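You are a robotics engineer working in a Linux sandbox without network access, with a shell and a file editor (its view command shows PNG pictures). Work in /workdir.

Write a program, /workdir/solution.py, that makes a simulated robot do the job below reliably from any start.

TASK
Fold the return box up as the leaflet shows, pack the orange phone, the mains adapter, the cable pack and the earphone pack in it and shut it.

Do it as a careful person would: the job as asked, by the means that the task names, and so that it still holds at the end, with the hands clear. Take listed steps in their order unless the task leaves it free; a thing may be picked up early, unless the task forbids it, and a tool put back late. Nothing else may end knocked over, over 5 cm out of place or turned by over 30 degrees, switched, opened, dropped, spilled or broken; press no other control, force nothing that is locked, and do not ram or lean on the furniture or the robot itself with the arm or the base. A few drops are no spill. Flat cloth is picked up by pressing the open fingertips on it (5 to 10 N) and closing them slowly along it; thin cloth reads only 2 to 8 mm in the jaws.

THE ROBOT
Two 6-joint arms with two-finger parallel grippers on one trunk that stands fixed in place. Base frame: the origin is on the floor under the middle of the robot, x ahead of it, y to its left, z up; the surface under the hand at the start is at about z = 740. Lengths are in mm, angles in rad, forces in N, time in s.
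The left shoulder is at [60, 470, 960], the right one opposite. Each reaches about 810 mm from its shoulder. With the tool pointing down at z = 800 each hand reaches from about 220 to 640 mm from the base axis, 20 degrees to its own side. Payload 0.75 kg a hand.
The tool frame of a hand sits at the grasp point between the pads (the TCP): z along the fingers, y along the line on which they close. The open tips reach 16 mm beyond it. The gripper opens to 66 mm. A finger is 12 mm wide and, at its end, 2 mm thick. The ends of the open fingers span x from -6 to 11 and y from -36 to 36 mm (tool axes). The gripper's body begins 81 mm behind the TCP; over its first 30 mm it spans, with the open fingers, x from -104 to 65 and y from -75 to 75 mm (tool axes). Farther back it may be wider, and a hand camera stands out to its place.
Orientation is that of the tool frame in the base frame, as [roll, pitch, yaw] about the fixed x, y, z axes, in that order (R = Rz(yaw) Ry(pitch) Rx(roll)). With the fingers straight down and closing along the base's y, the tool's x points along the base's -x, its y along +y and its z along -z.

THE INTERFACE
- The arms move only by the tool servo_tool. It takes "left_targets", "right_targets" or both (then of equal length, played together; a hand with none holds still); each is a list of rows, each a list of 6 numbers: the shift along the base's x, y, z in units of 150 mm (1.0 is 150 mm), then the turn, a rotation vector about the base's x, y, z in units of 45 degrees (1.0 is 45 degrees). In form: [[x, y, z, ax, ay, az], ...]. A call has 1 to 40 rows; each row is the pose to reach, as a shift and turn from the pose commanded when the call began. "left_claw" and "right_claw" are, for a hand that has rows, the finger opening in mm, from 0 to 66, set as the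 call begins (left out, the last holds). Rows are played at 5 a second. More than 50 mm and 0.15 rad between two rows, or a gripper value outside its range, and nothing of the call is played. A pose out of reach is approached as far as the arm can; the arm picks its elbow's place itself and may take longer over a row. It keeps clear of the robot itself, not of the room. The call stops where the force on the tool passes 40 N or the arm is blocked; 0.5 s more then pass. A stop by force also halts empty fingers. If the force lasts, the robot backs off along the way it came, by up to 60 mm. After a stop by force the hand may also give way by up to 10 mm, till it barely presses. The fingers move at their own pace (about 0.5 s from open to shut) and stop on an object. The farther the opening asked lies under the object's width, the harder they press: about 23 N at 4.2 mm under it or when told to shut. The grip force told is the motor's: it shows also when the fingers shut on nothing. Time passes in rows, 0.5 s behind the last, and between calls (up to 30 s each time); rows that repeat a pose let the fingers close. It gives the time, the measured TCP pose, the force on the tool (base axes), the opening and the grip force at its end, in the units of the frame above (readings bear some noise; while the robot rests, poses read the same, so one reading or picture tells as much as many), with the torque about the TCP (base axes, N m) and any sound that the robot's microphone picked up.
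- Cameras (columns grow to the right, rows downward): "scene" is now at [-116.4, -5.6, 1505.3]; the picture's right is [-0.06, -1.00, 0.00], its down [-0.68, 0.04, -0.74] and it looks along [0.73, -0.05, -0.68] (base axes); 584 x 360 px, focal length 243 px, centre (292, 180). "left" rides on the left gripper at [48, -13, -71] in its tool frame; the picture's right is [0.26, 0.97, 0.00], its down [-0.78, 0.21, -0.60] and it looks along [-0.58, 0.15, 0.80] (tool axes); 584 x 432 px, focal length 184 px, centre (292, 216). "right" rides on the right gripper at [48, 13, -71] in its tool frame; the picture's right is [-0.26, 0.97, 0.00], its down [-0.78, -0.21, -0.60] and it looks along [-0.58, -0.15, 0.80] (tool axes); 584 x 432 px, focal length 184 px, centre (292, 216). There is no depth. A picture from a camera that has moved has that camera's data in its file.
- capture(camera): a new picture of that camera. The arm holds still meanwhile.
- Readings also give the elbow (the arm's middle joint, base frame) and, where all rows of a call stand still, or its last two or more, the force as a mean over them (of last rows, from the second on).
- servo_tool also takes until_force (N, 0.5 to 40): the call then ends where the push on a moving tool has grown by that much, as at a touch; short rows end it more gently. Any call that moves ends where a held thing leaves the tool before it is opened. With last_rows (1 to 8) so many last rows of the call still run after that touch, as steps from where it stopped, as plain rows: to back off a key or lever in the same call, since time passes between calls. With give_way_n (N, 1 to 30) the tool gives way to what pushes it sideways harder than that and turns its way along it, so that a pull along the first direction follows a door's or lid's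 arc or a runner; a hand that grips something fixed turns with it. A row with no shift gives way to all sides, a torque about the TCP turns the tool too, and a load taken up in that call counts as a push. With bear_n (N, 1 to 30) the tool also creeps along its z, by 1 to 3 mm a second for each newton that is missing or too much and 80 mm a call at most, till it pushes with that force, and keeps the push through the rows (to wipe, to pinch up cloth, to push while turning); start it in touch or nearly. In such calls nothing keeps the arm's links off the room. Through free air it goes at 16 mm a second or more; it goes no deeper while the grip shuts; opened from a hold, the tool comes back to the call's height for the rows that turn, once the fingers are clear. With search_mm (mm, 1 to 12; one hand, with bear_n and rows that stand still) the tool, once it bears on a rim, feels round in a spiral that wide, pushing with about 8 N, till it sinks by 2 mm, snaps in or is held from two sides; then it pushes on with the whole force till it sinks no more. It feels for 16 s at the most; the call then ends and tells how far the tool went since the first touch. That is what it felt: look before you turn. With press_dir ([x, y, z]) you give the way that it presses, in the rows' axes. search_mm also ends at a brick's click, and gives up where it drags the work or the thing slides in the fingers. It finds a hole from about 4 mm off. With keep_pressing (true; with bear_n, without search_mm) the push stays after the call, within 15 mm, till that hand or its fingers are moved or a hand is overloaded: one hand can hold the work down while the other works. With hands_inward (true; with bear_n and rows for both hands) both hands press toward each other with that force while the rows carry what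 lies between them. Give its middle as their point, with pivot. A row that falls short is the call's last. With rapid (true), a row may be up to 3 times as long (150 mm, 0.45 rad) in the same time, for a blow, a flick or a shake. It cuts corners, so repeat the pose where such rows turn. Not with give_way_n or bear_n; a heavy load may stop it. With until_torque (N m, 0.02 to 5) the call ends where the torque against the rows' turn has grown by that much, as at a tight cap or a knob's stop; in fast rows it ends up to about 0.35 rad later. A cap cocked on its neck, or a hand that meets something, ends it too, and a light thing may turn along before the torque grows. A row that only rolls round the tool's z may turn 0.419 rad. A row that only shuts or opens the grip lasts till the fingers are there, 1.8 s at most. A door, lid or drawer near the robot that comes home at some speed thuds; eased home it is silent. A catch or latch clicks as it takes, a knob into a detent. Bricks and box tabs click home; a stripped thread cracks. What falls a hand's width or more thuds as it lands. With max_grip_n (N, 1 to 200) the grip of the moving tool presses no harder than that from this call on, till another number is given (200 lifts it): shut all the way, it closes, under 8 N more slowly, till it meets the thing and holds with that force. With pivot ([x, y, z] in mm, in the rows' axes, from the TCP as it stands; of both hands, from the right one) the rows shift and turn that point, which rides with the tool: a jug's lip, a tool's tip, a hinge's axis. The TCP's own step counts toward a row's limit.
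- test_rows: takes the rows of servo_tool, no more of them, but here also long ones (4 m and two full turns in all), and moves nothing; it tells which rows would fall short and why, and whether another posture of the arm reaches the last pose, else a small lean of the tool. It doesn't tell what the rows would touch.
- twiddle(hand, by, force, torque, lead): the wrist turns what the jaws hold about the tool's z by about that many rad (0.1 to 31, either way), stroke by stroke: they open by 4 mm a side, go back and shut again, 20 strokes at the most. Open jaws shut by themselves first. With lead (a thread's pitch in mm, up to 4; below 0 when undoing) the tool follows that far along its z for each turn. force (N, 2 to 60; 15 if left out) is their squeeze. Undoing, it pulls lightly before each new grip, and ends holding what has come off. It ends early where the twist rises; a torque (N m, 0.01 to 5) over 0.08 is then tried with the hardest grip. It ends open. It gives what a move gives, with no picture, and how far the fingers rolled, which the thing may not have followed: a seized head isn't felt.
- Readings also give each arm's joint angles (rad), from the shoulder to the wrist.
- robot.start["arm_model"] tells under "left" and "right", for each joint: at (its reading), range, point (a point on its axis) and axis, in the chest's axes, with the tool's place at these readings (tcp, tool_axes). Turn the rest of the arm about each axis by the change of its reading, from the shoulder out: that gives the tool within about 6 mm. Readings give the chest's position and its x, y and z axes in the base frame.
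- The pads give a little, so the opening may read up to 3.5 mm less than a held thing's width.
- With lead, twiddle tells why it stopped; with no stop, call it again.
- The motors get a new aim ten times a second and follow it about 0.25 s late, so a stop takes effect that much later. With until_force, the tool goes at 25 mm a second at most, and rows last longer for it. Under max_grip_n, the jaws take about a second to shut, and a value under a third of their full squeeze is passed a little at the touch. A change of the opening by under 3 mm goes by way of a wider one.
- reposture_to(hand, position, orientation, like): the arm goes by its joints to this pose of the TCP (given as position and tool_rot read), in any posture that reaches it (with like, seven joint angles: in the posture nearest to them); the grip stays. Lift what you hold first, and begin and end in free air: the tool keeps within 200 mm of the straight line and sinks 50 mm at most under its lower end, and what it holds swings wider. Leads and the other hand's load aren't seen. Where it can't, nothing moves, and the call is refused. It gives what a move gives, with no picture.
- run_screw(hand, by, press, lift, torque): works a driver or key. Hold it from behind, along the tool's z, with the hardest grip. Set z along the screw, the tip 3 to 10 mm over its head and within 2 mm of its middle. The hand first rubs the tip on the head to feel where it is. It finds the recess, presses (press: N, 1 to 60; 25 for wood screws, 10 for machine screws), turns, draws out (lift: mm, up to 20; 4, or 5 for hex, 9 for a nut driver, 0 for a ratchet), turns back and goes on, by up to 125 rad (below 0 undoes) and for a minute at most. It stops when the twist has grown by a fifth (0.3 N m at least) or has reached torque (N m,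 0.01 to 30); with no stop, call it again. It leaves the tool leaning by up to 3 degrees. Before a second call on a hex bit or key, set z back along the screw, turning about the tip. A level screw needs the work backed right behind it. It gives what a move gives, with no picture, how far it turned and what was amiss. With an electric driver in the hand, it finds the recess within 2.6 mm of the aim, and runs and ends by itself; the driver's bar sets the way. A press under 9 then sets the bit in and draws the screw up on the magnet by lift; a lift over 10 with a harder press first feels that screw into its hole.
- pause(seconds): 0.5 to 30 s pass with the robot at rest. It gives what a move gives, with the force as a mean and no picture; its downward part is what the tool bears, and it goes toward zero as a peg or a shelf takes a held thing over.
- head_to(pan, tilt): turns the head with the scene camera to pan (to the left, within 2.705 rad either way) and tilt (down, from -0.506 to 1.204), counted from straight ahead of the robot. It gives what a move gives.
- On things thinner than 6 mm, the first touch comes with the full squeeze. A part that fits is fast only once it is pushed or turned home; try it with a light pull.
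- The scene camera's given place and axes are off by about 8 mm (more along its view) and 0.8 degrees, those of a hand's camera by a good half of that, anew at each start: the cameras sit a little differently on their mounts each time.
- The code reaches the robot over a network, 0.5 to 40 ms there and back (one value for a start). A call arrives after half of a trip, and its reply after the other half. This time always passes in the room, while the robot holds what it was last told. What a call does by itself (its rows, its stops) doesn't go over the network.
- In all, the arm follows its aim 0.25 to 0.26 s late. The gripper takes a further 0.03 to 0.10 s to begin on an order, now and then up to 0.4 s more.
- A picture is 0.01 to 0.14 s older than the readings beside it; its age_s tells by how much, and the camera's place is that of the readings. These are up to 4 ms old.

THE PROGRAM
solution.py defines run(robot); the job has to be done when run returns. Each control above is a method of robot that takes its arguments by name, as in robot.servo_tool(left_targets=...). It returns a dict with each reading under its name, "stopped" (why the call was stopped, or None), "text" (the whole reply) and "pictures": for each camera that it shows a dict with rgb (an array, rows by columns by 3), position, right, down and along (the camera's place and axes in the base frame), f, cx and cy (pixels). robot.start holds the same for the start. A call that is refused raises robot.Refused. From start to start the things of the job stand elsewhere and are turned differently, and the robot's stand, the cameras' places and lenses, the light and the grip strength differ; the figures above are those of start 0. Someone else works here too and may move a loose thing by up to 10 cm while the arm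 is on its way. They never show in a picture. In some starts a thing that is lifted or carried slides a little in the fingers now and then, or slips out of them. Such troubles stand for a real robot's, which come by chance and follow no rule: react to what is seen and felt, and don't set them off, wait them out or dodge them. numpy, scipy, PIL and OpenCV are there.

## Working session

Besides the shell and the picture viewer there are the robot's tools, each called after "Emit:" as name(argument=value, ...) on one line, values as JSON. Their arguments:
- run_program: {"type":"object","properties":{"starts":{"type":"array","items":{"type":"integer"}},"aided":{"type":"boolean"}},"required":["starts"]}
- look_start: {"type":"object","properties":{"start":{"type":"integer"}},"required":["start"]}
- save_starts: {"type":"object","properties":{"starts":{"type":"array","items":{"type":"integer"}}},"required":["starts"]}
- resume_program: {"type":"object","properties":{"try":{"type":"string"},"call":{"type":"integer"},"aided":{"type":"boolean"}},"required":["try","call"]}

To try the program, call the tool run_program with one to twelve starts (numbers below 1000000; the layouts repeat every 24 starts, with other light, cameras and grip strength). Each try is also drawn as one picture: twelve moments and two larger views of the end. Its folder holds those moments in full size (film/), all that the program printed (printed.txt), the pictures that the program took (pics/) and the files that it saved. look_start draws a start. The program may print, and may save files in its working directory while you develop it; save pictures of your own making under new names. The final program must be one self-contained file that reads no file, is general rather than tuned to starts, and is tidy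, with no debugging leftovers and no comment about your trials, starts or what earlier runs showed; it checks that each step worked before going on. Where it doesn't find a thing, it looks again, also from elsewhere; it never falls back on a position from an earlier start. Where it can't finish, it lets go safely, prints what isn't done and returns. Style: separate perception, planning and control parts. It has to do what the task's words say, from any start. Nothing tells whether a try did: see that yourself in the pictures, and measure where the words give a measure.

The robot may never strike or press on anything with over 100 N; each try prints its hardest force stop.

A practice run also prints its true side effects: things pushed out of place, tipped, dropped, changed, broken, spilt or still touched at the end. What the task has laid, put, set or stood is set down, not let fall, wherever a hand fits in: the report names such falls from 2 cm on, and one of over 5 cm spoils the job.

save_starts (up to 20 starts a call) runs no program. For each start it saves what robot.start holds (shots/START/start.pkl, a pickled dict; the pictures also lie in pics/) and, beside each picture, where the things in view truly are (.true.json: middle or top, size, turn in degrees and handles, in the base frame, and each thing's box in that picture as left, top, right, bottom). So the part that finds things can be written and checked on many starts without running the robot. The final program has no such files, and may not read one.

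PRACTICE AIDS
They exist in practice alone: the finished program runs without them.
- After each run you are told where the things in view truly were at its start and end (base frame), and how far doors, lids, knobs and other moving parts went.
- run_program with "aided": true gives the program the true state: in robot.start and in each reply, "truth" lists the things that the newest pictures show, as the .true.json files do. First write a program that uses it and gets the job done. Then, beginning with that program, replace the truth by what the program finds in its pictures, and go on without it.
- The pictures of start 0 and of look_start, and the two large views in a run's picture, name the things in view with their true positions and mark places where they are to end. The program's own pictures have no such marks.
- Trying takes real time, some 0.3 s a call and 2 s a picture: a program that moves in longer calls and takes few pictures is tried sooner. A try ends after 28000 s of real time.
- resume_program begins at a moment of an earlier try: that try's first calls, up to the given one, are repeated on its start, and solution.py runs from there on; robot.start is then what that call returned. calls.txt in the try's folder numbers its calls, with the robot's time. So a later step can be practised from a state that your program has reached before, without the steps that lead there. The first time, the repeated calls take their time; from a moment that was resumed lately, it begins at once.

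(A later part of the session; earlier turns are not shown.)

```bash
cd /workdir; ls; wc -l src/*.py; cat from.txt; cat solution.py
```

```text
boxposes.pkl
cal.pkl
cal1.py
cal2.py
dry.py
from.txt
ident.py
ident2.py
ident3.py
ident4.py
last.sh
lg.py
lt.py
pics
runs
shots
show.py
solution.py
src
start0
v
   73 src/blank.py
   23 src/clash.py
  228 src/ctl.py
   32 src/dev.py
   42 src/devjob.py
   27 src/exp1.py
  116 src/hands.py
  280 src/job.py
  105 src/kin.py
   53 src/model0.py
   33 src/opt.py
  183 src/plan.py
   22 src/plot.py
   24 src/rec.py
 1241 total
062 crease_flap
import sys; sys.path.insert(0,'/workdir/src')
from job import *
run=staged(Job,['centre_blank','fold_sides','fold_ears','lift_front','raise_front','roll_front','lock_front','to_lid','crease_wings','crease_flap','raise_back','pack','bring_lid','shut'])
```

```bash
cd /workdir; cat src/kin.py src/ctl.py src/blank.py
```

```text
import numpy as np
from scipy.spatial.transform import Rotation

HANDS = ("left", "right")
UP = np.array([0.0, 0.0, 1.0])


def unit(v):
    v = np.asarray(v, float)
    return v / np.linalg.norm(v)


def skew(v):
    return np.array([[0, -v[2], v[1]], [v[2], 0, -v[0]], [-v[1], v[0], 0]], float)


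def rot(vec):
    """Rotation matrix of a rotation vector."""
    angle = float(np.sqrt(vec[0] ** 2 + vec[1] ** 2 + vec[2] ** 2))
    if angle < 1e-12:
        return np.eye(3)
    k = skew(np.asarray(vec, float) / angle)
    return np.eye(3) + np.sin(angle) * k + (1 - np.cos(angle)) * k @ k


def rotvec(matrix):
    return Rotation.from_matrix(matrix).as_rotvec()


def frame(axes=None, origin=(0, 0, 0)):
    out = np.eye(4)
    if axes is not None:
        out[:3, :3] = axes
    out[:3, 3] = origin
    return out


def inverse(pose):
    return frame(pose[:3, :3].T, -pose[:3, :3].T @ pose[:3, 3])


def apply(pose, points):
    return np.asarray(points, float) @ pose[:3, :3].T + pose[:3, 3]


def turn_about(point, vec):
    axes = rot(vec)
    return frame(axes, np.asarray(point, float) - axes @ point)


def difference(goal, pose):
    """Shift and turn (base axes) that lead from pose to goal."""
    return np.r_[goal[:3, 3] - pose[:3, 3], rotvec(goal[:3, :3] @ pose[:3, :3].T)]


def displaced(pose, step):
    return frame(rot(step[3:]) @ pose[:3, :3], pose[:3, 3] + step[:3])


def read_pose(reply, hand):
    axes = Rotation.from_euler("xyz", reply[hand + "_tool_rot"]).as_matrix()
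    return frame(axes, reply[hand + "_position"])


class Chain:
    """Kinematics of one arm, built from the arm model that the robot tells."""

    def __init__(self, start, hand):
        model = start["arm_model"][hand]
        chest = frame(np.array(start["chest axes"]).T, start["chest position"])
        self.used = [i for i, (lo, hi) in enumerate(model["range"]) if hi > lo]
        self.zero = np.array(model["at"])[self.used]
        self.limits = np.array(model["range"])[self.used]
        self.points = apply(chest, np.array(model["point"])[self.used])
        self.axes = np.array([unit(chest[:3, :3] @ model["axis"][i]) for i in self.used])
        tool = Rotation.from_matrix(np.array(model["tool_axes"]).T).as_matrix()
        self.tool = chest @ frame(tool, model["tcp"])

    def forward(self, q, links=None):
        """Tool pose and Jacobian (mm and rad for each rad of the joints)."""
        pose, points, axes = np.eye(4), [], []
        for point, axis, angle in zip(self.points, self.axes, q - self.zero):
            points.append(apply(pose, point))
            axes.append(pose[:3, :3] @ axis)
            pose = pose @ turn_about(point, axis * angle)
        pose = pose @ self.tool
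        points, axes = np.array(points), np.array(axes)
        if links is not None:
            links.extend([points, axes])
        return pose, np.vstack([np.cross(axes, pose[:3, 3] - points).T, axes.T])

    def solve(self, goal, q):
        """Joint angles for a tool pose, near q, and what is left of the error in mm."""
        q = np.array(q, float)
        scale = np.array([1, 1, 1, 200, 200, 200.0])
        for _ in range(40):
            pose, jac = self.forward(q)
            error = difference(goal, pose) * scale
            if np.linalg.norm(error) < 0.02:
                break
            jac = jac * scale[:, None]
            step = np.linalg.solve(jac.T @ jac + 20 * np.eye(6), jac.T @ error)
            step *= min(1.0, 0.4 / np.abs(step).max())
            q = np.clip(q + step, self.limits[:, 0], self.limits[:, 1])
        return q, float(np.linalg.norm(error))
import re, builtins
from kin import *
def say(*a):
    with open('out.txt','a') as f: builtins.print(*a,file=f)

ROW_UNITS = np.array([150.0] * 3 + [np.pi / 4] * 3)
STIFFNESS = np.array([140.0, 380.0, 320.0, 20.0, 55.0, 15.0])


class Arm:
    """One soft arm: what it reads, what it was told, and how far it trails."""

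    def __init__(self, start, hand):
        self.hand = hand
        self.chain = Chain(start, hand)
        self.offsets = np.zeros(6)
        self.q = self.chain.zero.copy()
        self.read(start)
        self.slip = np.zeros(6)
        self.contact = np.array([4.0, 0.0, 16.0])
        self.trail = np.r_[np.zeros(6), np.ones(6), 2.9, 1.5, 10.0, 10.0]
        self.doubt = np.diag(np.r_[[4.0] * 3, [0.01] * 3, [0.5, 0.2, 0.3, 0.6, 0.6, 0.6], 0.8, 1.5, 15, 15] ** 2)
        self.told = self.command(self.q, self.slip)
        self.goal = self.pose()
        self.push = np.zeros(3)
        self.free = True

    def read(self, reply):
        h = self.hand
        self.q, _ = self.chain.solve(read_pose(reply, h), np.array(reply[h + "_joint angles"])[self.chain.used])
        self.opening = reply[h + "_gripper_width"]
        self.force = np.array(reply[h + "_contact_force"])
        self.grip = reply[h + "_finger_force"]

    def pose(self):
        """Best estimate of where the tool truly is."""
        return self.chain.forward(self.q + self.offsets)[0]

    def compliance(self):
        """How far the tool gives way, in mm for each newton."""
        jac = self.chain.forward(self.q)[1][:3]
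        return jac @ np.diag(1e-3 / STIFFNESS) @ jac.T

    def weight_torques(self, q):
        links = []
        tool, jac = self.chain.forward(q, links)
        points, axes = links
        masses = ((0.8, (points[1] + points[2]) / 2, 1), (0.7, (points[2] + points[4]) / 2, 3),
                  (0.2, points[4], 4), (0.75, apply(tool, [-5, 0, -110]), 5))
        torques = np.zeros(6)
        for mass, centre, last in masses:
            torques[:last + 1] -= 9.81e-3 * mass * np.cross(axes, centre - points)[:last + 1, 2]
        return torques, tool, jac

    def lead_terms(self, q, slip):
        """How the command must lead the joints at q, as a linear map of the trail figures."""
        torques, tool, jac = self.weight_torques(q)
        friction = np.array([3, 6, 3, 4, 5, 4]) + np.array([0, 2, 1.7, 0, 0, 0]) * np.abs(torques)
        joints = np.c_[np.diag(friction * slip), -np.diag(torques)[:, 1:5]] * 1e-3
        return joints, tool, jac

    def command(self, q, slip, push=np.zeros(3)):
        """The pose to tell so that the joints come to q and the tool presses with push."""
        joints, tool, jac = self.lead_terms(q, slip)
        wrench = np.r_[push, np.cross(tool[:3, :3] @ self.contact, push)]
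        lead = joints @ self.trail[6:] + jac.T @ wrench * 1e-3 / STIFFNESS
        return displaced(self.chain.forward(q + lead)[0], self.trail[:6])

    def learn(self, moved):
        """Refine the trail figures from a move that ended in free air."""
        joints, _, jac = self.lead_terms(self.q, self.slip)
        terms = np.c_[np.eye(6), jac @ joints]
        error = difference(self.told, self.command(self.q, self.slip))
        band = np.array([3, 16, 9, 4, 5, 4]) * 1e-3
        loose = np.where(np.abs(moved) > 0.02, 0.15, 1.0) * band
        noise = jac @ np.diag(loose ** 2) @ jac.T + np.diag(np.r_[[0.5] * 3, [0.004] * 3] ** 2)
        self.doubt[:6, :6] += np.diag(np.r_[[0.4] * 3, [0.001] * 3] ** 2)
        gain = self.doubt @ terms.T @ np.linalg.inv(terms @ self.doubt @ terms.T + noise)
        self.trail += gain @ error
        self.doubt -= gain @ terms @ self.doubt

    def settle(self):
        """Take the place where the tool rests as its goal."""
        self.goal = frame(self.goal[:3, :3], self.pose()[:3, 3])

    def lose_track(self):
        """After a stop the arm is told to stay where it is."""
        self.slip = np.zeros(6)
        self.told = self.command(self.q, self.slip)
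        self.doubt[:6, :6] += np.diag(np.r_[[3.0] * 3, [0.01] * 3] ** 2)
        self.goal, self.push, self.free = self.pose(), np.zeros(3), False


def line(start, goal, speed=30.0):
    """Poses from start to goal, one for each row, speed in mm a row."""
    step = difference(goal, start)
    count = int(max(np.linalg.norm(step[:3]) / speed, np.linalg.norm(step[3:]) / min(0.11, speed / 100))) + 1
    return [displaced(start, step * (i + 1) / count) for i in range(count)]


class Stopped(Exception):
    pass


class OutOfReach(Exception):
    pass


class Arms:
    """Plays paths of true tool poses on both arms."""

    carrying = False

    def __init__(self, robot):
        self.robot = robot
        self.arm = {h: Arm(robot.start, h) for h in HANDS}
        self.reply = robot.start

    def __getitem__(self, hand):
        return self.arm[hand]

    def follow(self, paths, claws=None, push=None, touch=(), rest=1, **extras):
        """Play the paths together. Hands in touch, or with a push, end against something."""
        push = push or {}
        count = max([len(p) for p in paths.values()] + [1]) + rest
        commands, moved = {}, {}
        for hand in paths:
            arm = self.arm[hand]
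            path = list(paths[hand]) or [arm.goal]
            path += [path[-1]] * (count - len(path))
            pushes = np.atleast_2d(np.array(push.get(hand, np.zeros(3)), float))
            q, slip, commands[hand] = arm.q.copy(), arm.slip.copy(), []
            if not arm.free:
                q = arm.chain.solve(arm.goal, q + arm.offsets)[0] - arm.offsets
            marks = q.copy()
            for i, pose in enumerate(path):
                solved, miss = arm.chain.solve(pose, q + arm.offsets)
                if miss > 1.0:
                    raise OutOfReach(f"{hand} hand at {pose[:3, 3].round()}")
                change = solved - arm.offsets - q
                marks = np.where(change * slip < 0, q, marks)
                slip = np.clip(slip + change / 0.002, -1, 1)
                q = q + change
                wanted = pushes[min(i, len(pushes) - 1)]
                force = wanted if i else (arm.push + wanted) / 2 if count > 1 else wanted
                commands[hand].append(arm.command(q, slip, force))
            moved[hand] = (q - marks, slip, path[-1], wanted)
        stopped = self.play(commands, claws or {}, extras)
        for hand, (travel, slip, goal, wanted) in moved.items():
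            arm = self.arm[hand]
            if stopped:
                continue
            arm.slip, arm.goal, arm.push = slip, goal, wanted
            arm.free = hand not in touch and not wanted.any()
            if arm.free:
                arm.learn(travel)
        return stopped

    def play(self, commands, claws, extras):
        """Send the commanded poses. A stop that only tells of card leaving the fingers is played through."""
        for hand in commands:
            commands[hand] = [self.arm[hand].told] + commands[hand]
        dense = {hand: [] for hand in commands}
        for i in range(1, len(next(iter(commands.values())))):
            steps = {h: difference(c[i], c[i - 1]) for h, c in commands.items()}
            parts = int(max(max(np.linalg.norm(s[:3]) / 49, np.linalg.norm(s[3:]) / 0.147) for s in steps.values())) + 1
            for hand, step in steps.items():
                dense[hand] += [displaced(commands[hand][i - 1], step * (k + 1) / parts) for k in range(parts)]
        first = 0
        while first < len(next(iter(dense.values()))):
            call, count = dict(extras), 40
            for hand, poses in dense.items():
                turns = [np.linalg.norm(difference(p, self.arm[hand].told)[3:]) for p in poses[first:first + 40]]
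                count = min([count] + [i for i, turn in enumerate(turns) if turn > 2.6])
            for hand, poses in dense.items():
                arm, chunk = self.arm[hand], poses[first:first + count]
                call[hand + "_targets"] = [(difference(p, arm.told) / ROW_UNITS).tolist() for p in chunk]
                arm.told = chunk[-1]
                if hand in claws and first == 0:
                    call[hand + "_claw"] = float(claws[hand])
            self.reply = self.robot.servo_tool(**call)
            for arm in self.arm.values():
                arm.read(self.reply)
            stopped = self.reply["stopped"]
            if stopped:
                for hand in dense:
                    self.arm[hand].lose_track()
                if "left the tool" in stopped and not self.carrying:
                    row = re.search(r"in row (\d+)", stopped)
                    first += int(row.group(1)) - 1 if row else 0
                    return self.play({h: poses[min(first, len(poses) - 1):] for h, poses in dense.items()}, claws, extras)
                say('STOP', stopped)
                raise Stopped(stopped)
            if "out of reach" in self.reply["text"]:
                say('OOR', [x for x in self.reply['text'].split('\n') if 'out of reach' in x][0][-110:])
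            first += count
        return None

    def nudge(self, hand, shifts, claw=None, **extras):
        """Shift the commanded pose as it stands, so that a press on something lasts."""
        arm = self.arm[hand]
        rows = [displaced(arm.told, np.r_[shift, 0, 0, 0][:6]) for shift in shifts]
        stopped = self.play({hand: rows}, {} if claw is None else {hand: claw}, extras)
        arm.free = False
        return stopped

    def go(self, goals, speed=30.0, **options):
        return self.follow({h: line(self.arm[h].goal, g, speed) for h, g in goals.items()}, **options)

    def touch_down(self, hands, depth=25.0):
        """Lower the hands in short steps until each rests on something; tell which do."""
        first = {h: self.arm[h].goal[2, 3] for h in hands}
        steps = {h: float(np.clip(3.5 / np.linalg.inv(self.arm[h].compliance())[2, 2], 1.2, 3.0)) for h in hands}
        moving, landed, lags = list(hands), [], {h: [] for h in hands}
        while moving:
            self.follow({h: [displaced(self.arm[h].goal, np.r_[-steps[h] * UP, 0, 0, 0])] for h in moving},
                        touch=moving, rest=0)
            for hand in list(moving):
                arm = self.arm[hand]
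                lags[hand].append((arm.pose()[2, 3] - arm.goal[2, 3], arm.force[2]))
                lag, force = np.array(lags[hand]).T
                if len(lag) > 2 and lag[-1] - lag[-3] > 1.4 * steps[hand] and force[-1] > 9.5:
                    landed.append(hand)
                if hand in landed or first[hand] - arm.goal[2, 3] > depth:
                    moving.remove(hand)
        for hand in landed:
            self.arm[hand].settle()
        return landed
from kin import *

TABLE_Z = 740.0
HALF_CARD = 1.5
CREASE_RATE = 1.85      # N mm for each rad and each mm of crease
CREASE_KEEPS = 0.6      # the part of a held fold that stays
CREASE_PLAY = 15.0      # degrees that a crease bends without taking a set
EX, EY = np.eye(3)[:2]
SIDES = {"near": 1, "far": -1}


class Panel:
    """One panel of the blank, in the flat blank's frame: x to the near side, y to the lid."""

    def __init__(self, parent, hinge, outward, outline):
        self.parent = parent
        self.hinge = np.array([*hinge, 0.0])
        self.outward = np.array([*outward, 0.0])
        self.axis = np.cross(self.outward, UP)
        self.outline = np.array(outline, float)
        corners = np.c_[self.outline, np.zeros(len(outline))] - self.hinge
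        self.length = float((corners @ self.outward).max())
        self.width = float(np.ptp(corners @ self.axis))


def both_halves(half):
    return half + [(-x, y) for x, y in reversed(half)]


def cut_blank():
    panels = {
        "base": Panel(None, (0, 0), (0, 1), both_halves([(99, -74), (99, 74)])),
        "front wall": Panel("base", (0, -74), (0, -1), both_halves([(100.5, -123), (100.5, -74)])),
        "wall top": Panel("front wall", (0, -123), (0, -1), both_halves([(96.5, -130), (96.5, -123)])),
        "inner wall": Panel("wall top", (0, -130), (0, -1), both_halves([(94, -176.3), (96.5, -130)])),
        "back wall": Panel("base", (0, 74), (0, 1), both_halves([(99, 74), (99, 123)])),
        "lid": Panel("back wall", (0, 123), (0, 1), both_halves([(94.5, 123), (94.5, 261)])),
        "flap": Panel("lid", (0, 261), (0, 1), both_halves([(89.5, 261), (78.5, 301)])),
    }
    parts = {
        "side": ("base", (99, 0), (1, 0), [(99, -70.75), (148.6, -70.75), (148.6, 70.75), (99, 70.75)]),
        "front ear": ("side", (124, -70.75), (0, -1),
                      [(102.3, -129.7), (136.5, -129.7), (147, -109), (147, -70.75), (102.3, -70.75)]),
        "back ear": ("side", (124, 70.75), (0, 1),
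                     [(102.3, 70.75), (147, 70.75), (147, 107.5), (136.5, 126.7), (102.3, 126.7)]),
        "wing": ("lid", (94.5, 192), (1, 0), [(94.5, 129.5), (103, 132), (111, 137.5), (118, 145), (124, 153.5),
                                              (136, 174), (136, 238.5), (94.5, 254)]),
    }
    for side, sign in SIDES.items():
        for name, (parent, hinge, outward, outline) in parts.items():
            flip = np.array([sign, 1])
            parent = f"{side} side" if parent == "side" else parent
            panels[f"{side} {name}"] = Panel(parent, flip * hinge, flip * outward, (flip * np.array(outline))[::sign])
    return panels


PANELS = cut_blank()


def folded(angles):
    """For each panel, the frame that takes its flat points to where the angles (degrees) put them."""
    frames = {"base": np.eye(4)}
    for name, panel in PANELS.items():
        if panel.parent:
            turn = panel.axis * np.radians(angles.get(name, 0.0))
            frames[name] = frames[panel.parent] @ turn_about(panel.hinge, turn)
    return frames


def crease_torque(name, angle, rest):
    """N mm that it takes to bring a crease to this angle."""
    bend = np.clip(angle - rest, 0, CREASE_PLAY)
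    return CREASE_RATE * PANELS[name].width * np.radians(bend)
```

```bash
cd /workdir; cat src/plan.py src/hands.py
```

```text
from blank import *

SHOULDERS = {"left": np.array([60.0, 470.0, 960.0]), "right": np.array([60.0, -470.0, 960.0])}
TIP_Z, TIP_X, TIP_HALF_WIDTH = 16.0, 4.0, 5.0
PAD_SPLAY = 4.5
WIDE = 66.0
RAMP = 7.0


class Stance:
    """A fingertip's place, the hand's lean and its push, all in the blank's frame.

    lean gives the degrees by which the hand leans toward x and toward y; the fingers close at right
    angles to across. With finger, tip is the pad's end of the finger that lies in that direction.
    """

    def __init__(self, tip, lean, across, finger=None, opening=0.0, push=(0, 0, 0), lowest=False):
        self.tip, self.lean, self.across = np.array(tip, float), np.array(lean, float), np.array(across, float)
        self.finger, self.opening, self.push, self.lowest = finger, opening, np.array(push, float), lowest

    def but(self, shift=(0, 0, 0), **changes):
        other = Stance(**{**vars(self), **changes})
        other.tip = other.tip + shift
        return other

    def pose(self, place, hand):
        """The tool's pose in the base frame, with the blank's frame at place, and the tip in tool axes."""
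        axes, tip = place[:3, :3], apply(place, self.tip)
        z = -unit(axes @ np.r_[np.tan(np.radians(self.lean)), 1.0])
        y = unit(np.cross(z, axes @ self.across))
        if (axes @ self.across)[:2] @ (SHOULDERS[hand] - tip)[:2] < 0:
            y = -y
        x = np.cross(y, z)
        point = np.array([TIP_X, 0.0, TIP_Z])
        if self.lowest:
            point[0] -= TIP_HALF_WIDTH * np.sign(x[2])
        if self.finger is not None:
            point[1] = self.opening / 2 * np.sign(y @ axes @ self.finger)
        tool = np.c_[x, y, z]
        return frame(tool, tip - tool @ point), point


def lean_of(outward, ramp, along):
    """Lean of a hand that tips outward by ramp and, about its closing line, by the vector along."""
    return outward[:2] * ramp + np.degrees(np.arctan(np.tan(np.radians(along)) / np.cos(np.radians(ramp))))


def hold_stance(x, y, lean, press=0.0):
    """Both open fingertips on a flat panel."""
    return Stance((x, y, HALF_CARD), lean, EY, opening=WIDE, push=-press * UP, lowest=True)


def blend(keys, step):
    """Crease angles that lead through the given sets of angles in steps of about so many degrees."""
    keys = [np.array(k, float) for k in keys]
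    rows = [keys[0]]
    for first, last in zip(keys, keys[1:]):
        count = int(np.abs(last - first).sum() / step) + 1
        rows += [first + (last - first) * (k + 1) / count for k in range(count)]
    return rows


class Edge:
    """The free edge at the end of a run of panels whose parent lies flat, worked with the outer finger's pad."""

    def __init__(self, names, shift, along, opening=WIDE):
        self.names, self.along, self.opening = list(names), np.array(along, float), opening
        self.panel = PANELS[self.names[-1]]
        self.outward = self.panel.outward
        self.end = self.panel.hinge + shift + self.panel.length * self.outward - HALF_CARD * UP

    def radial(self, angle):
        return np.cos(np.radians(angle)) * self.outward + np.sin(np.radians(angle)) * UP

    def corner(self, angles):
        """The edge's outer corner."""
        return apply(folded(dict(zip(self.names, angles)))[self.names[-1]], self.end)

    def stance(self, angles, margin=0.0, gap=0.0, push=(0, 0, 0), ramp=RAMP, opening=WIDE):
        """The pad lies gap outside the edge, with its tip margin past it."""
        tip = self.corner(angles) + gap * self.outward - margin * self.radial(max(sum(angles), 90 - ramp - PAD_SPLAY))
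        tip[2] = max(tip[2], -HALF_CARD)
        return Stance(tip, lean_of(self.outward, ramp, self.along), self.panel.axis, self.outward, opening, push, True)

    def prise(self, rest, top, squeeze, opening):
        """Raise the edge by the pad's hold on it."""
        return [self.stance(a, 0, 0, -self.outward * squeeze, RAMP, opening)
                for a in blend([rest, top], 2.0)[1:]]

    def bending_force(self, angles, rest, margin):
        """The push at the edge that bends the crease which gives way first."""
        lengths = np.cumsum([PANELS[n].length for n in self.names][::-1])[::-1] - margin
        forces = [crease_torque(n, a, r) / length for n, a, r, length in zip(self.names, angles, rest, lengths)]
        return forces[0] if angles[0] < 85 else forces[-1]

    def sweep(self, keys, ramp=RAMP):
        """Push an edge that stands off the table on through the given sets of angles."""
        margin, stances = min(10.0, self.corner(keys[0])[2] + HALF_CARD), []
        for angles in blend(keys, 6.0):
            slope = sum(angles)
            push = self.radial(slope + 90) * self.bending_force(angles, keys[0], margin * (slope > 85))
            push -= self.radial(slope) * np.interp(slope, [35, 70], [4.0, 0.0])
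            lean = np.interp(slope, [30, 90], [RAMP, ramp])
            stances.append(self.stance(angles, margin, 0, push, lean, self.opening if slope > 45 else WIDE))
        return stances


def plough(edge, start, radius, top, ramp=35.0, force=4.0):
    """The outer fingertip slides in under a raised edge and lifts it on an arc about the first crease."""
    hinge = PANELS[edge.names[0]].hinge - HALF_CARD * UP + (edge.end @ edge.panel.axis) * edge.panel.axis
    lean = lean_of(edge.outward, ramp, edge.along)
    way = [(r, 0.0, -2 * edge.outward) for r in np.arange(start, radius, -4.0)]
    way += [(radius, a, edge.radial(a + 90) * force) for a in np.r_[np.arange(0, top - 2, 6.0), top]]
    return [Stance(hinge + r * edge.radial(a), lean, edge.panel.axis, edge.outward, WIDE, push, True) for r, a, push in way]


def ear_swing(name, side_angle, top, height=22.0, radius=46.0, lean=20.0):
    """Shut fingers swing an ear in about its upright crease."""
    panel = PANELS[name]
    sign, end = np.sign(panel.hinge[:2])
    spot = np.array([sign * (99 + height), panel.hinge[1], 0.0]) + panel.outward * radius
    rows = []
    for angle in np.r_[np.arange(-14, top - 3, 9.0), top]:
        place = folded({panel.parent: side_angle, name: angle})[name]
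        rows.append(Stance(apply(place, spot) - place[:3, 2] * np.interp(angle, [0, 90], [14, 7]), (0, end * lean), EY))
    return rows


FRONT = ["front wall", "wall top", "inner wall"]


def roll_over(rest):
    """The inner fingertip rolls the inner wall over, then presses it down close to its crease.

    Pressed there, the narrow wall top folds first. The outer finger backs the front wall short of upright:
    further in, the wall would lever the ears under the inner wall.
    """
    spot, stances = np.array([0.0, -169.0, -HALF_CARD]), []
    for angles in blend([rest, (86, 28, 15), (88, 37, 23)], 8.0):
        tip = apply(folded(dict(zip(FRONT, angles)))["inner wall"], spot) - 2 * EY
        stances.append(Stance(tip, (0, -22), EX, EY, 52.0))
    way = [(-42, 71, 25, 52), (-44, 67, 29, 48), (-48, 64, 33, 40), (-54, 62, 36, 32), (-60, 60, 38, 26),
           (-61, 56, 38, 26), (-61, 52, 36, 22), (-61, 48, 32, 22), (-61, 44, 27, 22), (-61, 40, 21, 22),
           (-60, 37, 15, 22)]
    return stances + [Stance((0, y, z), (0, -lean), EX, EY, opening, -3 * UP) for y, z, lean, opening in way]


def reach_behind():
    """The inner fingertip slides down the inner wall to the base, just beyond the wall's lower edge."""
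    way = [(-56, 35, 8), (-53, 30, 2), (-50, 24, -3), (-48, 18, -3), (-47, 12, -3), (-46, 7, -3), (-46, 3, -3)]
    return [Stance((0, y, z), (0, -lean), EX, EY, 38.0 if z > 15 else 30.0) for y, z, lean in way]


def pinch_wall():
    """The outer finger stays on the front wall while the inner one draws the tabs over the base."""
    return [Stance((0, -76, 3), (0, 3), EX, -EY, opening) for opening in (26.0, 22.0, 18.0, 14.0, 10.0)]


def wall_grip(opening=34.0):
    """The fingers astride the finished front wall, which serves as a handle."""
    return Stance((0, -70.5, 24), (5, 0), EX, opening=opening)


def lid_point(back, lid, x, along, depth=-HALF_CARD):
    """A point so far along the lid from its hinge, and so deep under its middle plane."""
    return apply(folded({"back wall": back, "lid": lid})["lid"], [x, 123 + along, depth])


def on_flap(back, flap, opening, pull=0.0):
    """The fingers astride the flap; a pull keeps the lid in line with the back wall."""
    place = folded({"back wall": back, "flap": flap})["flap"]
    tip = apply(place, [0, 276, 0]) + pull * rot([np.radians(back), 0, 0])[:, 1]
    return Stance(tip, (8, 90 - back - flap), EX, opening=opening)


def push_lid(keys, x=0.0, along=122.0, lean=44.0):
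    """Shut fingers push the lid's back through the given angles of the back wall and the lid."""
    return [Stance(lid_point(b, l, x, along, -5.0), (0, lean), EY) for b, l in blend(keys, 7.0)]


def tuck_flap(lid, inward, depth=20.0):
    """Shut fingers on the flap's outer face."""
    return Stance(lid_point(90, lid, 0, 143 - inward, depth), (0, -44), EY)
from ctl import *
from plan import *


class Hands:
    """Plays stances, given in the blank's frame, on the two arms."""

    def __init__(self, arms, box):
        self.arms, self.box = arms, box
        self.level = {hand: 0.0 for hand in HANDS}
        self.stance = {}
        self.holder, self.press = None, np.zeros(3)

    def pose(self, hand, stance):
        pose, self.arms[hand].contact = stance.pose(self.box.place, hand)
        pose[2, 3] += self.level[hand]
        return pose

    def tip(self, hand):
        """Where the working fingertip is, in the blank's frame."""
        arm = self.arms[hand]
        point = np.array([arm.contact[0], np.sign(arm.contact[1]) * arm.opening / 2, arm.contact[2]])
        return apply(inverse(self.box.place) @ arm.pose(), point) - self.level[hand] * UP

    def nudge(self, hand, shifts, claw=None, **options):
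        return self.arms.nudge(hand, np.array(shifts, float) @ self.box.place[:3, :3].T, claw, **options)

    def rock(self, hand, way, angles, claw=None, **options):
        """Lean the hand further toward way (degrees, row by row) about its fingertips, keeping any press."""
        arm = self.arms[hand]
        pose, axis = arm.pose(), np.cross(UP, self.box.place[:3, :3] @ way)
        tips = apply(pose, [TIP_X, 0, TIP_Z])
        steps = [difference(turn_about(tips, axis * np.radians(a)) @ pose, pose) for a in angles]
        return self.arms.nudge(hand, steps, claw, **options)

    def play(self, stances, rest=1, touch=(), **options):
        """One row for each stance. A hand that holds the blank leans against the other's push."""
        stances = dict(stances)
        if self.holder and self.holder not in stances:
            (rows,), hold = stances.values(), self.stance[self.holder]
            stances[self.holder] = [hold.but(push=self.press - 0.7 * s.push * [1, 1, 0]) for s in rows]
        count = max(len(row) for row in stances.values())
        stances = {h: row + row[-1:] * (count - len(row)) for h, row in stances.items()}
        cuts = [i for i in range(1, count) if any(row[i].opening != row[i - 1].opening for row in stances.values())]
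        for first, end in zip([0] + cuts, cuts + [count]):
            part = {h: row[first:end] for h, row in stances.items()}
            paths = {h: [self.pose(h, s) for s in row] for h, row in part.items()}
            push = {h: [self.box.place[:3, :3] @ s.push for s in row] for h, row in part.items()}
            if self.holder in paths:
                paths[self.holder] = []
            claws = {h: row[0].opening for h, row in part.items() if row[0].opening != self.stance[h].opening}
            self.stance.update({h: row[-1] for h, row in part.items()})
            stopped = self.arms.follow(paths, claws, push, touch, rest if end == count else 0, **options)
            if stopped:
                return stopped
        return None

    def guide(self, hand, stances, press=14.0, shove=10.0, after=None):
        """Play row by row, and lean against whatever keeps the fingertip off its path."""
        arm, axes, extra = self.arms[hand], self.box.place[:3, :3], np.zeros(3)
        for stance in stances:
            if self.play({hand: [stance.but(push=stance.push + axes.T @ extra)]}, rest=0, touch=[hand]):
                return False
            error = apply(arm.goal, arm.contact) - apply(arm.pose(), arm.contact)
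            stiffness = np.linalg.inv(arm.compliance())
            if (extra + 0.6 * stiffness @ error)[2] < -press:
                error[2] = 0.0
            extra = np.clip(extra + 0.6 * stiffness @ error, [-shove, -shove, -press], [shove, shove, 4.0])
            if after: after(axes.T @ error, axes.T @ extra)
        return True

    def go(self, stances, speed=30.0, **options):
        self.stance.update(stances)
        return self.arms.go({h: self.pose(h, s) for h, s in stances.items()}, speed, **options)

    def lifted(self, hand, height):
        """The hand's goal raised so that its lowest fingertip is at least that far over the table."""
        arm = self.arms[hand]
        if hand == self.holder:
            self.holder = None
            arm.settle()
            self.arms.follow({hand: []}, push={hand: [arm.push * part for part in (0.8, 0.6, 0.45, 0.3, 0.15, 0)]},
                             touch=[hand], rest=5)
        tips = apply(arm.goal, [[TIP_X, y, TIP_Z] for y in (-WIDE / 2, WIDE / 2)])
        return displaced(arm.goal, np.r_[max(0.0, TABLE_Z + height - tips[:, 2].min()) * UP, 0, 0, 0])

    def rise(self, hands, height):
        self.arms.go({h: self.lifted(h, height) for h in hands}, 20.0)

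    def travel(self, stances, height=85.0, speed=12.0):
        """Up, across and down again to the stances, without their push."""
        self.rise(stances, height)
        overs = {h: self.pose(h, s.but(max(0.0, height - s.tip[2]) * UP)) for h, s in stances.items()}
        self.arms.go(overs, claws={h: s.opening for h, s in stances.items()})
        return self.go(stances, speed)

    def land(self, stances, height=85.0, depth=16.0):
        """Bring the fingertips down on what lies at the stances; tell which hands felt it."""
        self.travel({h: s.but(22 * UP) for h, s in stances.items()}, height)
        self.go({h: s.but(7 * UP) for h, s in stances.items()}, 6.0)
        landed = self.arms.touch_down(list(stances), depth)
        for hand in landed:
            self.level[hand] += self.arms[hand].pose()[2, 3] - self.pose(hand, stances[hand])[2, 3]
        return landed

    def hold(self, hand, stance, height=85.0, press=23.0):
        """Press the blank down with one hand; the push stays till that hand is moved."""
        self.land({hand: stance}, height)
        arm, push = self.arms[hand], 0.8 * press
        for _ in range(4):
            self.arms.follow({hand: []}, push={hand: -push * UP}, rest=2)
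            lack = press - arm.force[2]
            if abs(lack) < 2.5:
                break
            push = min(push + 1.2 * lack, 2 * press)
        self.holder, self.press, self.stance[hand] = hand, arm.push, stance
```

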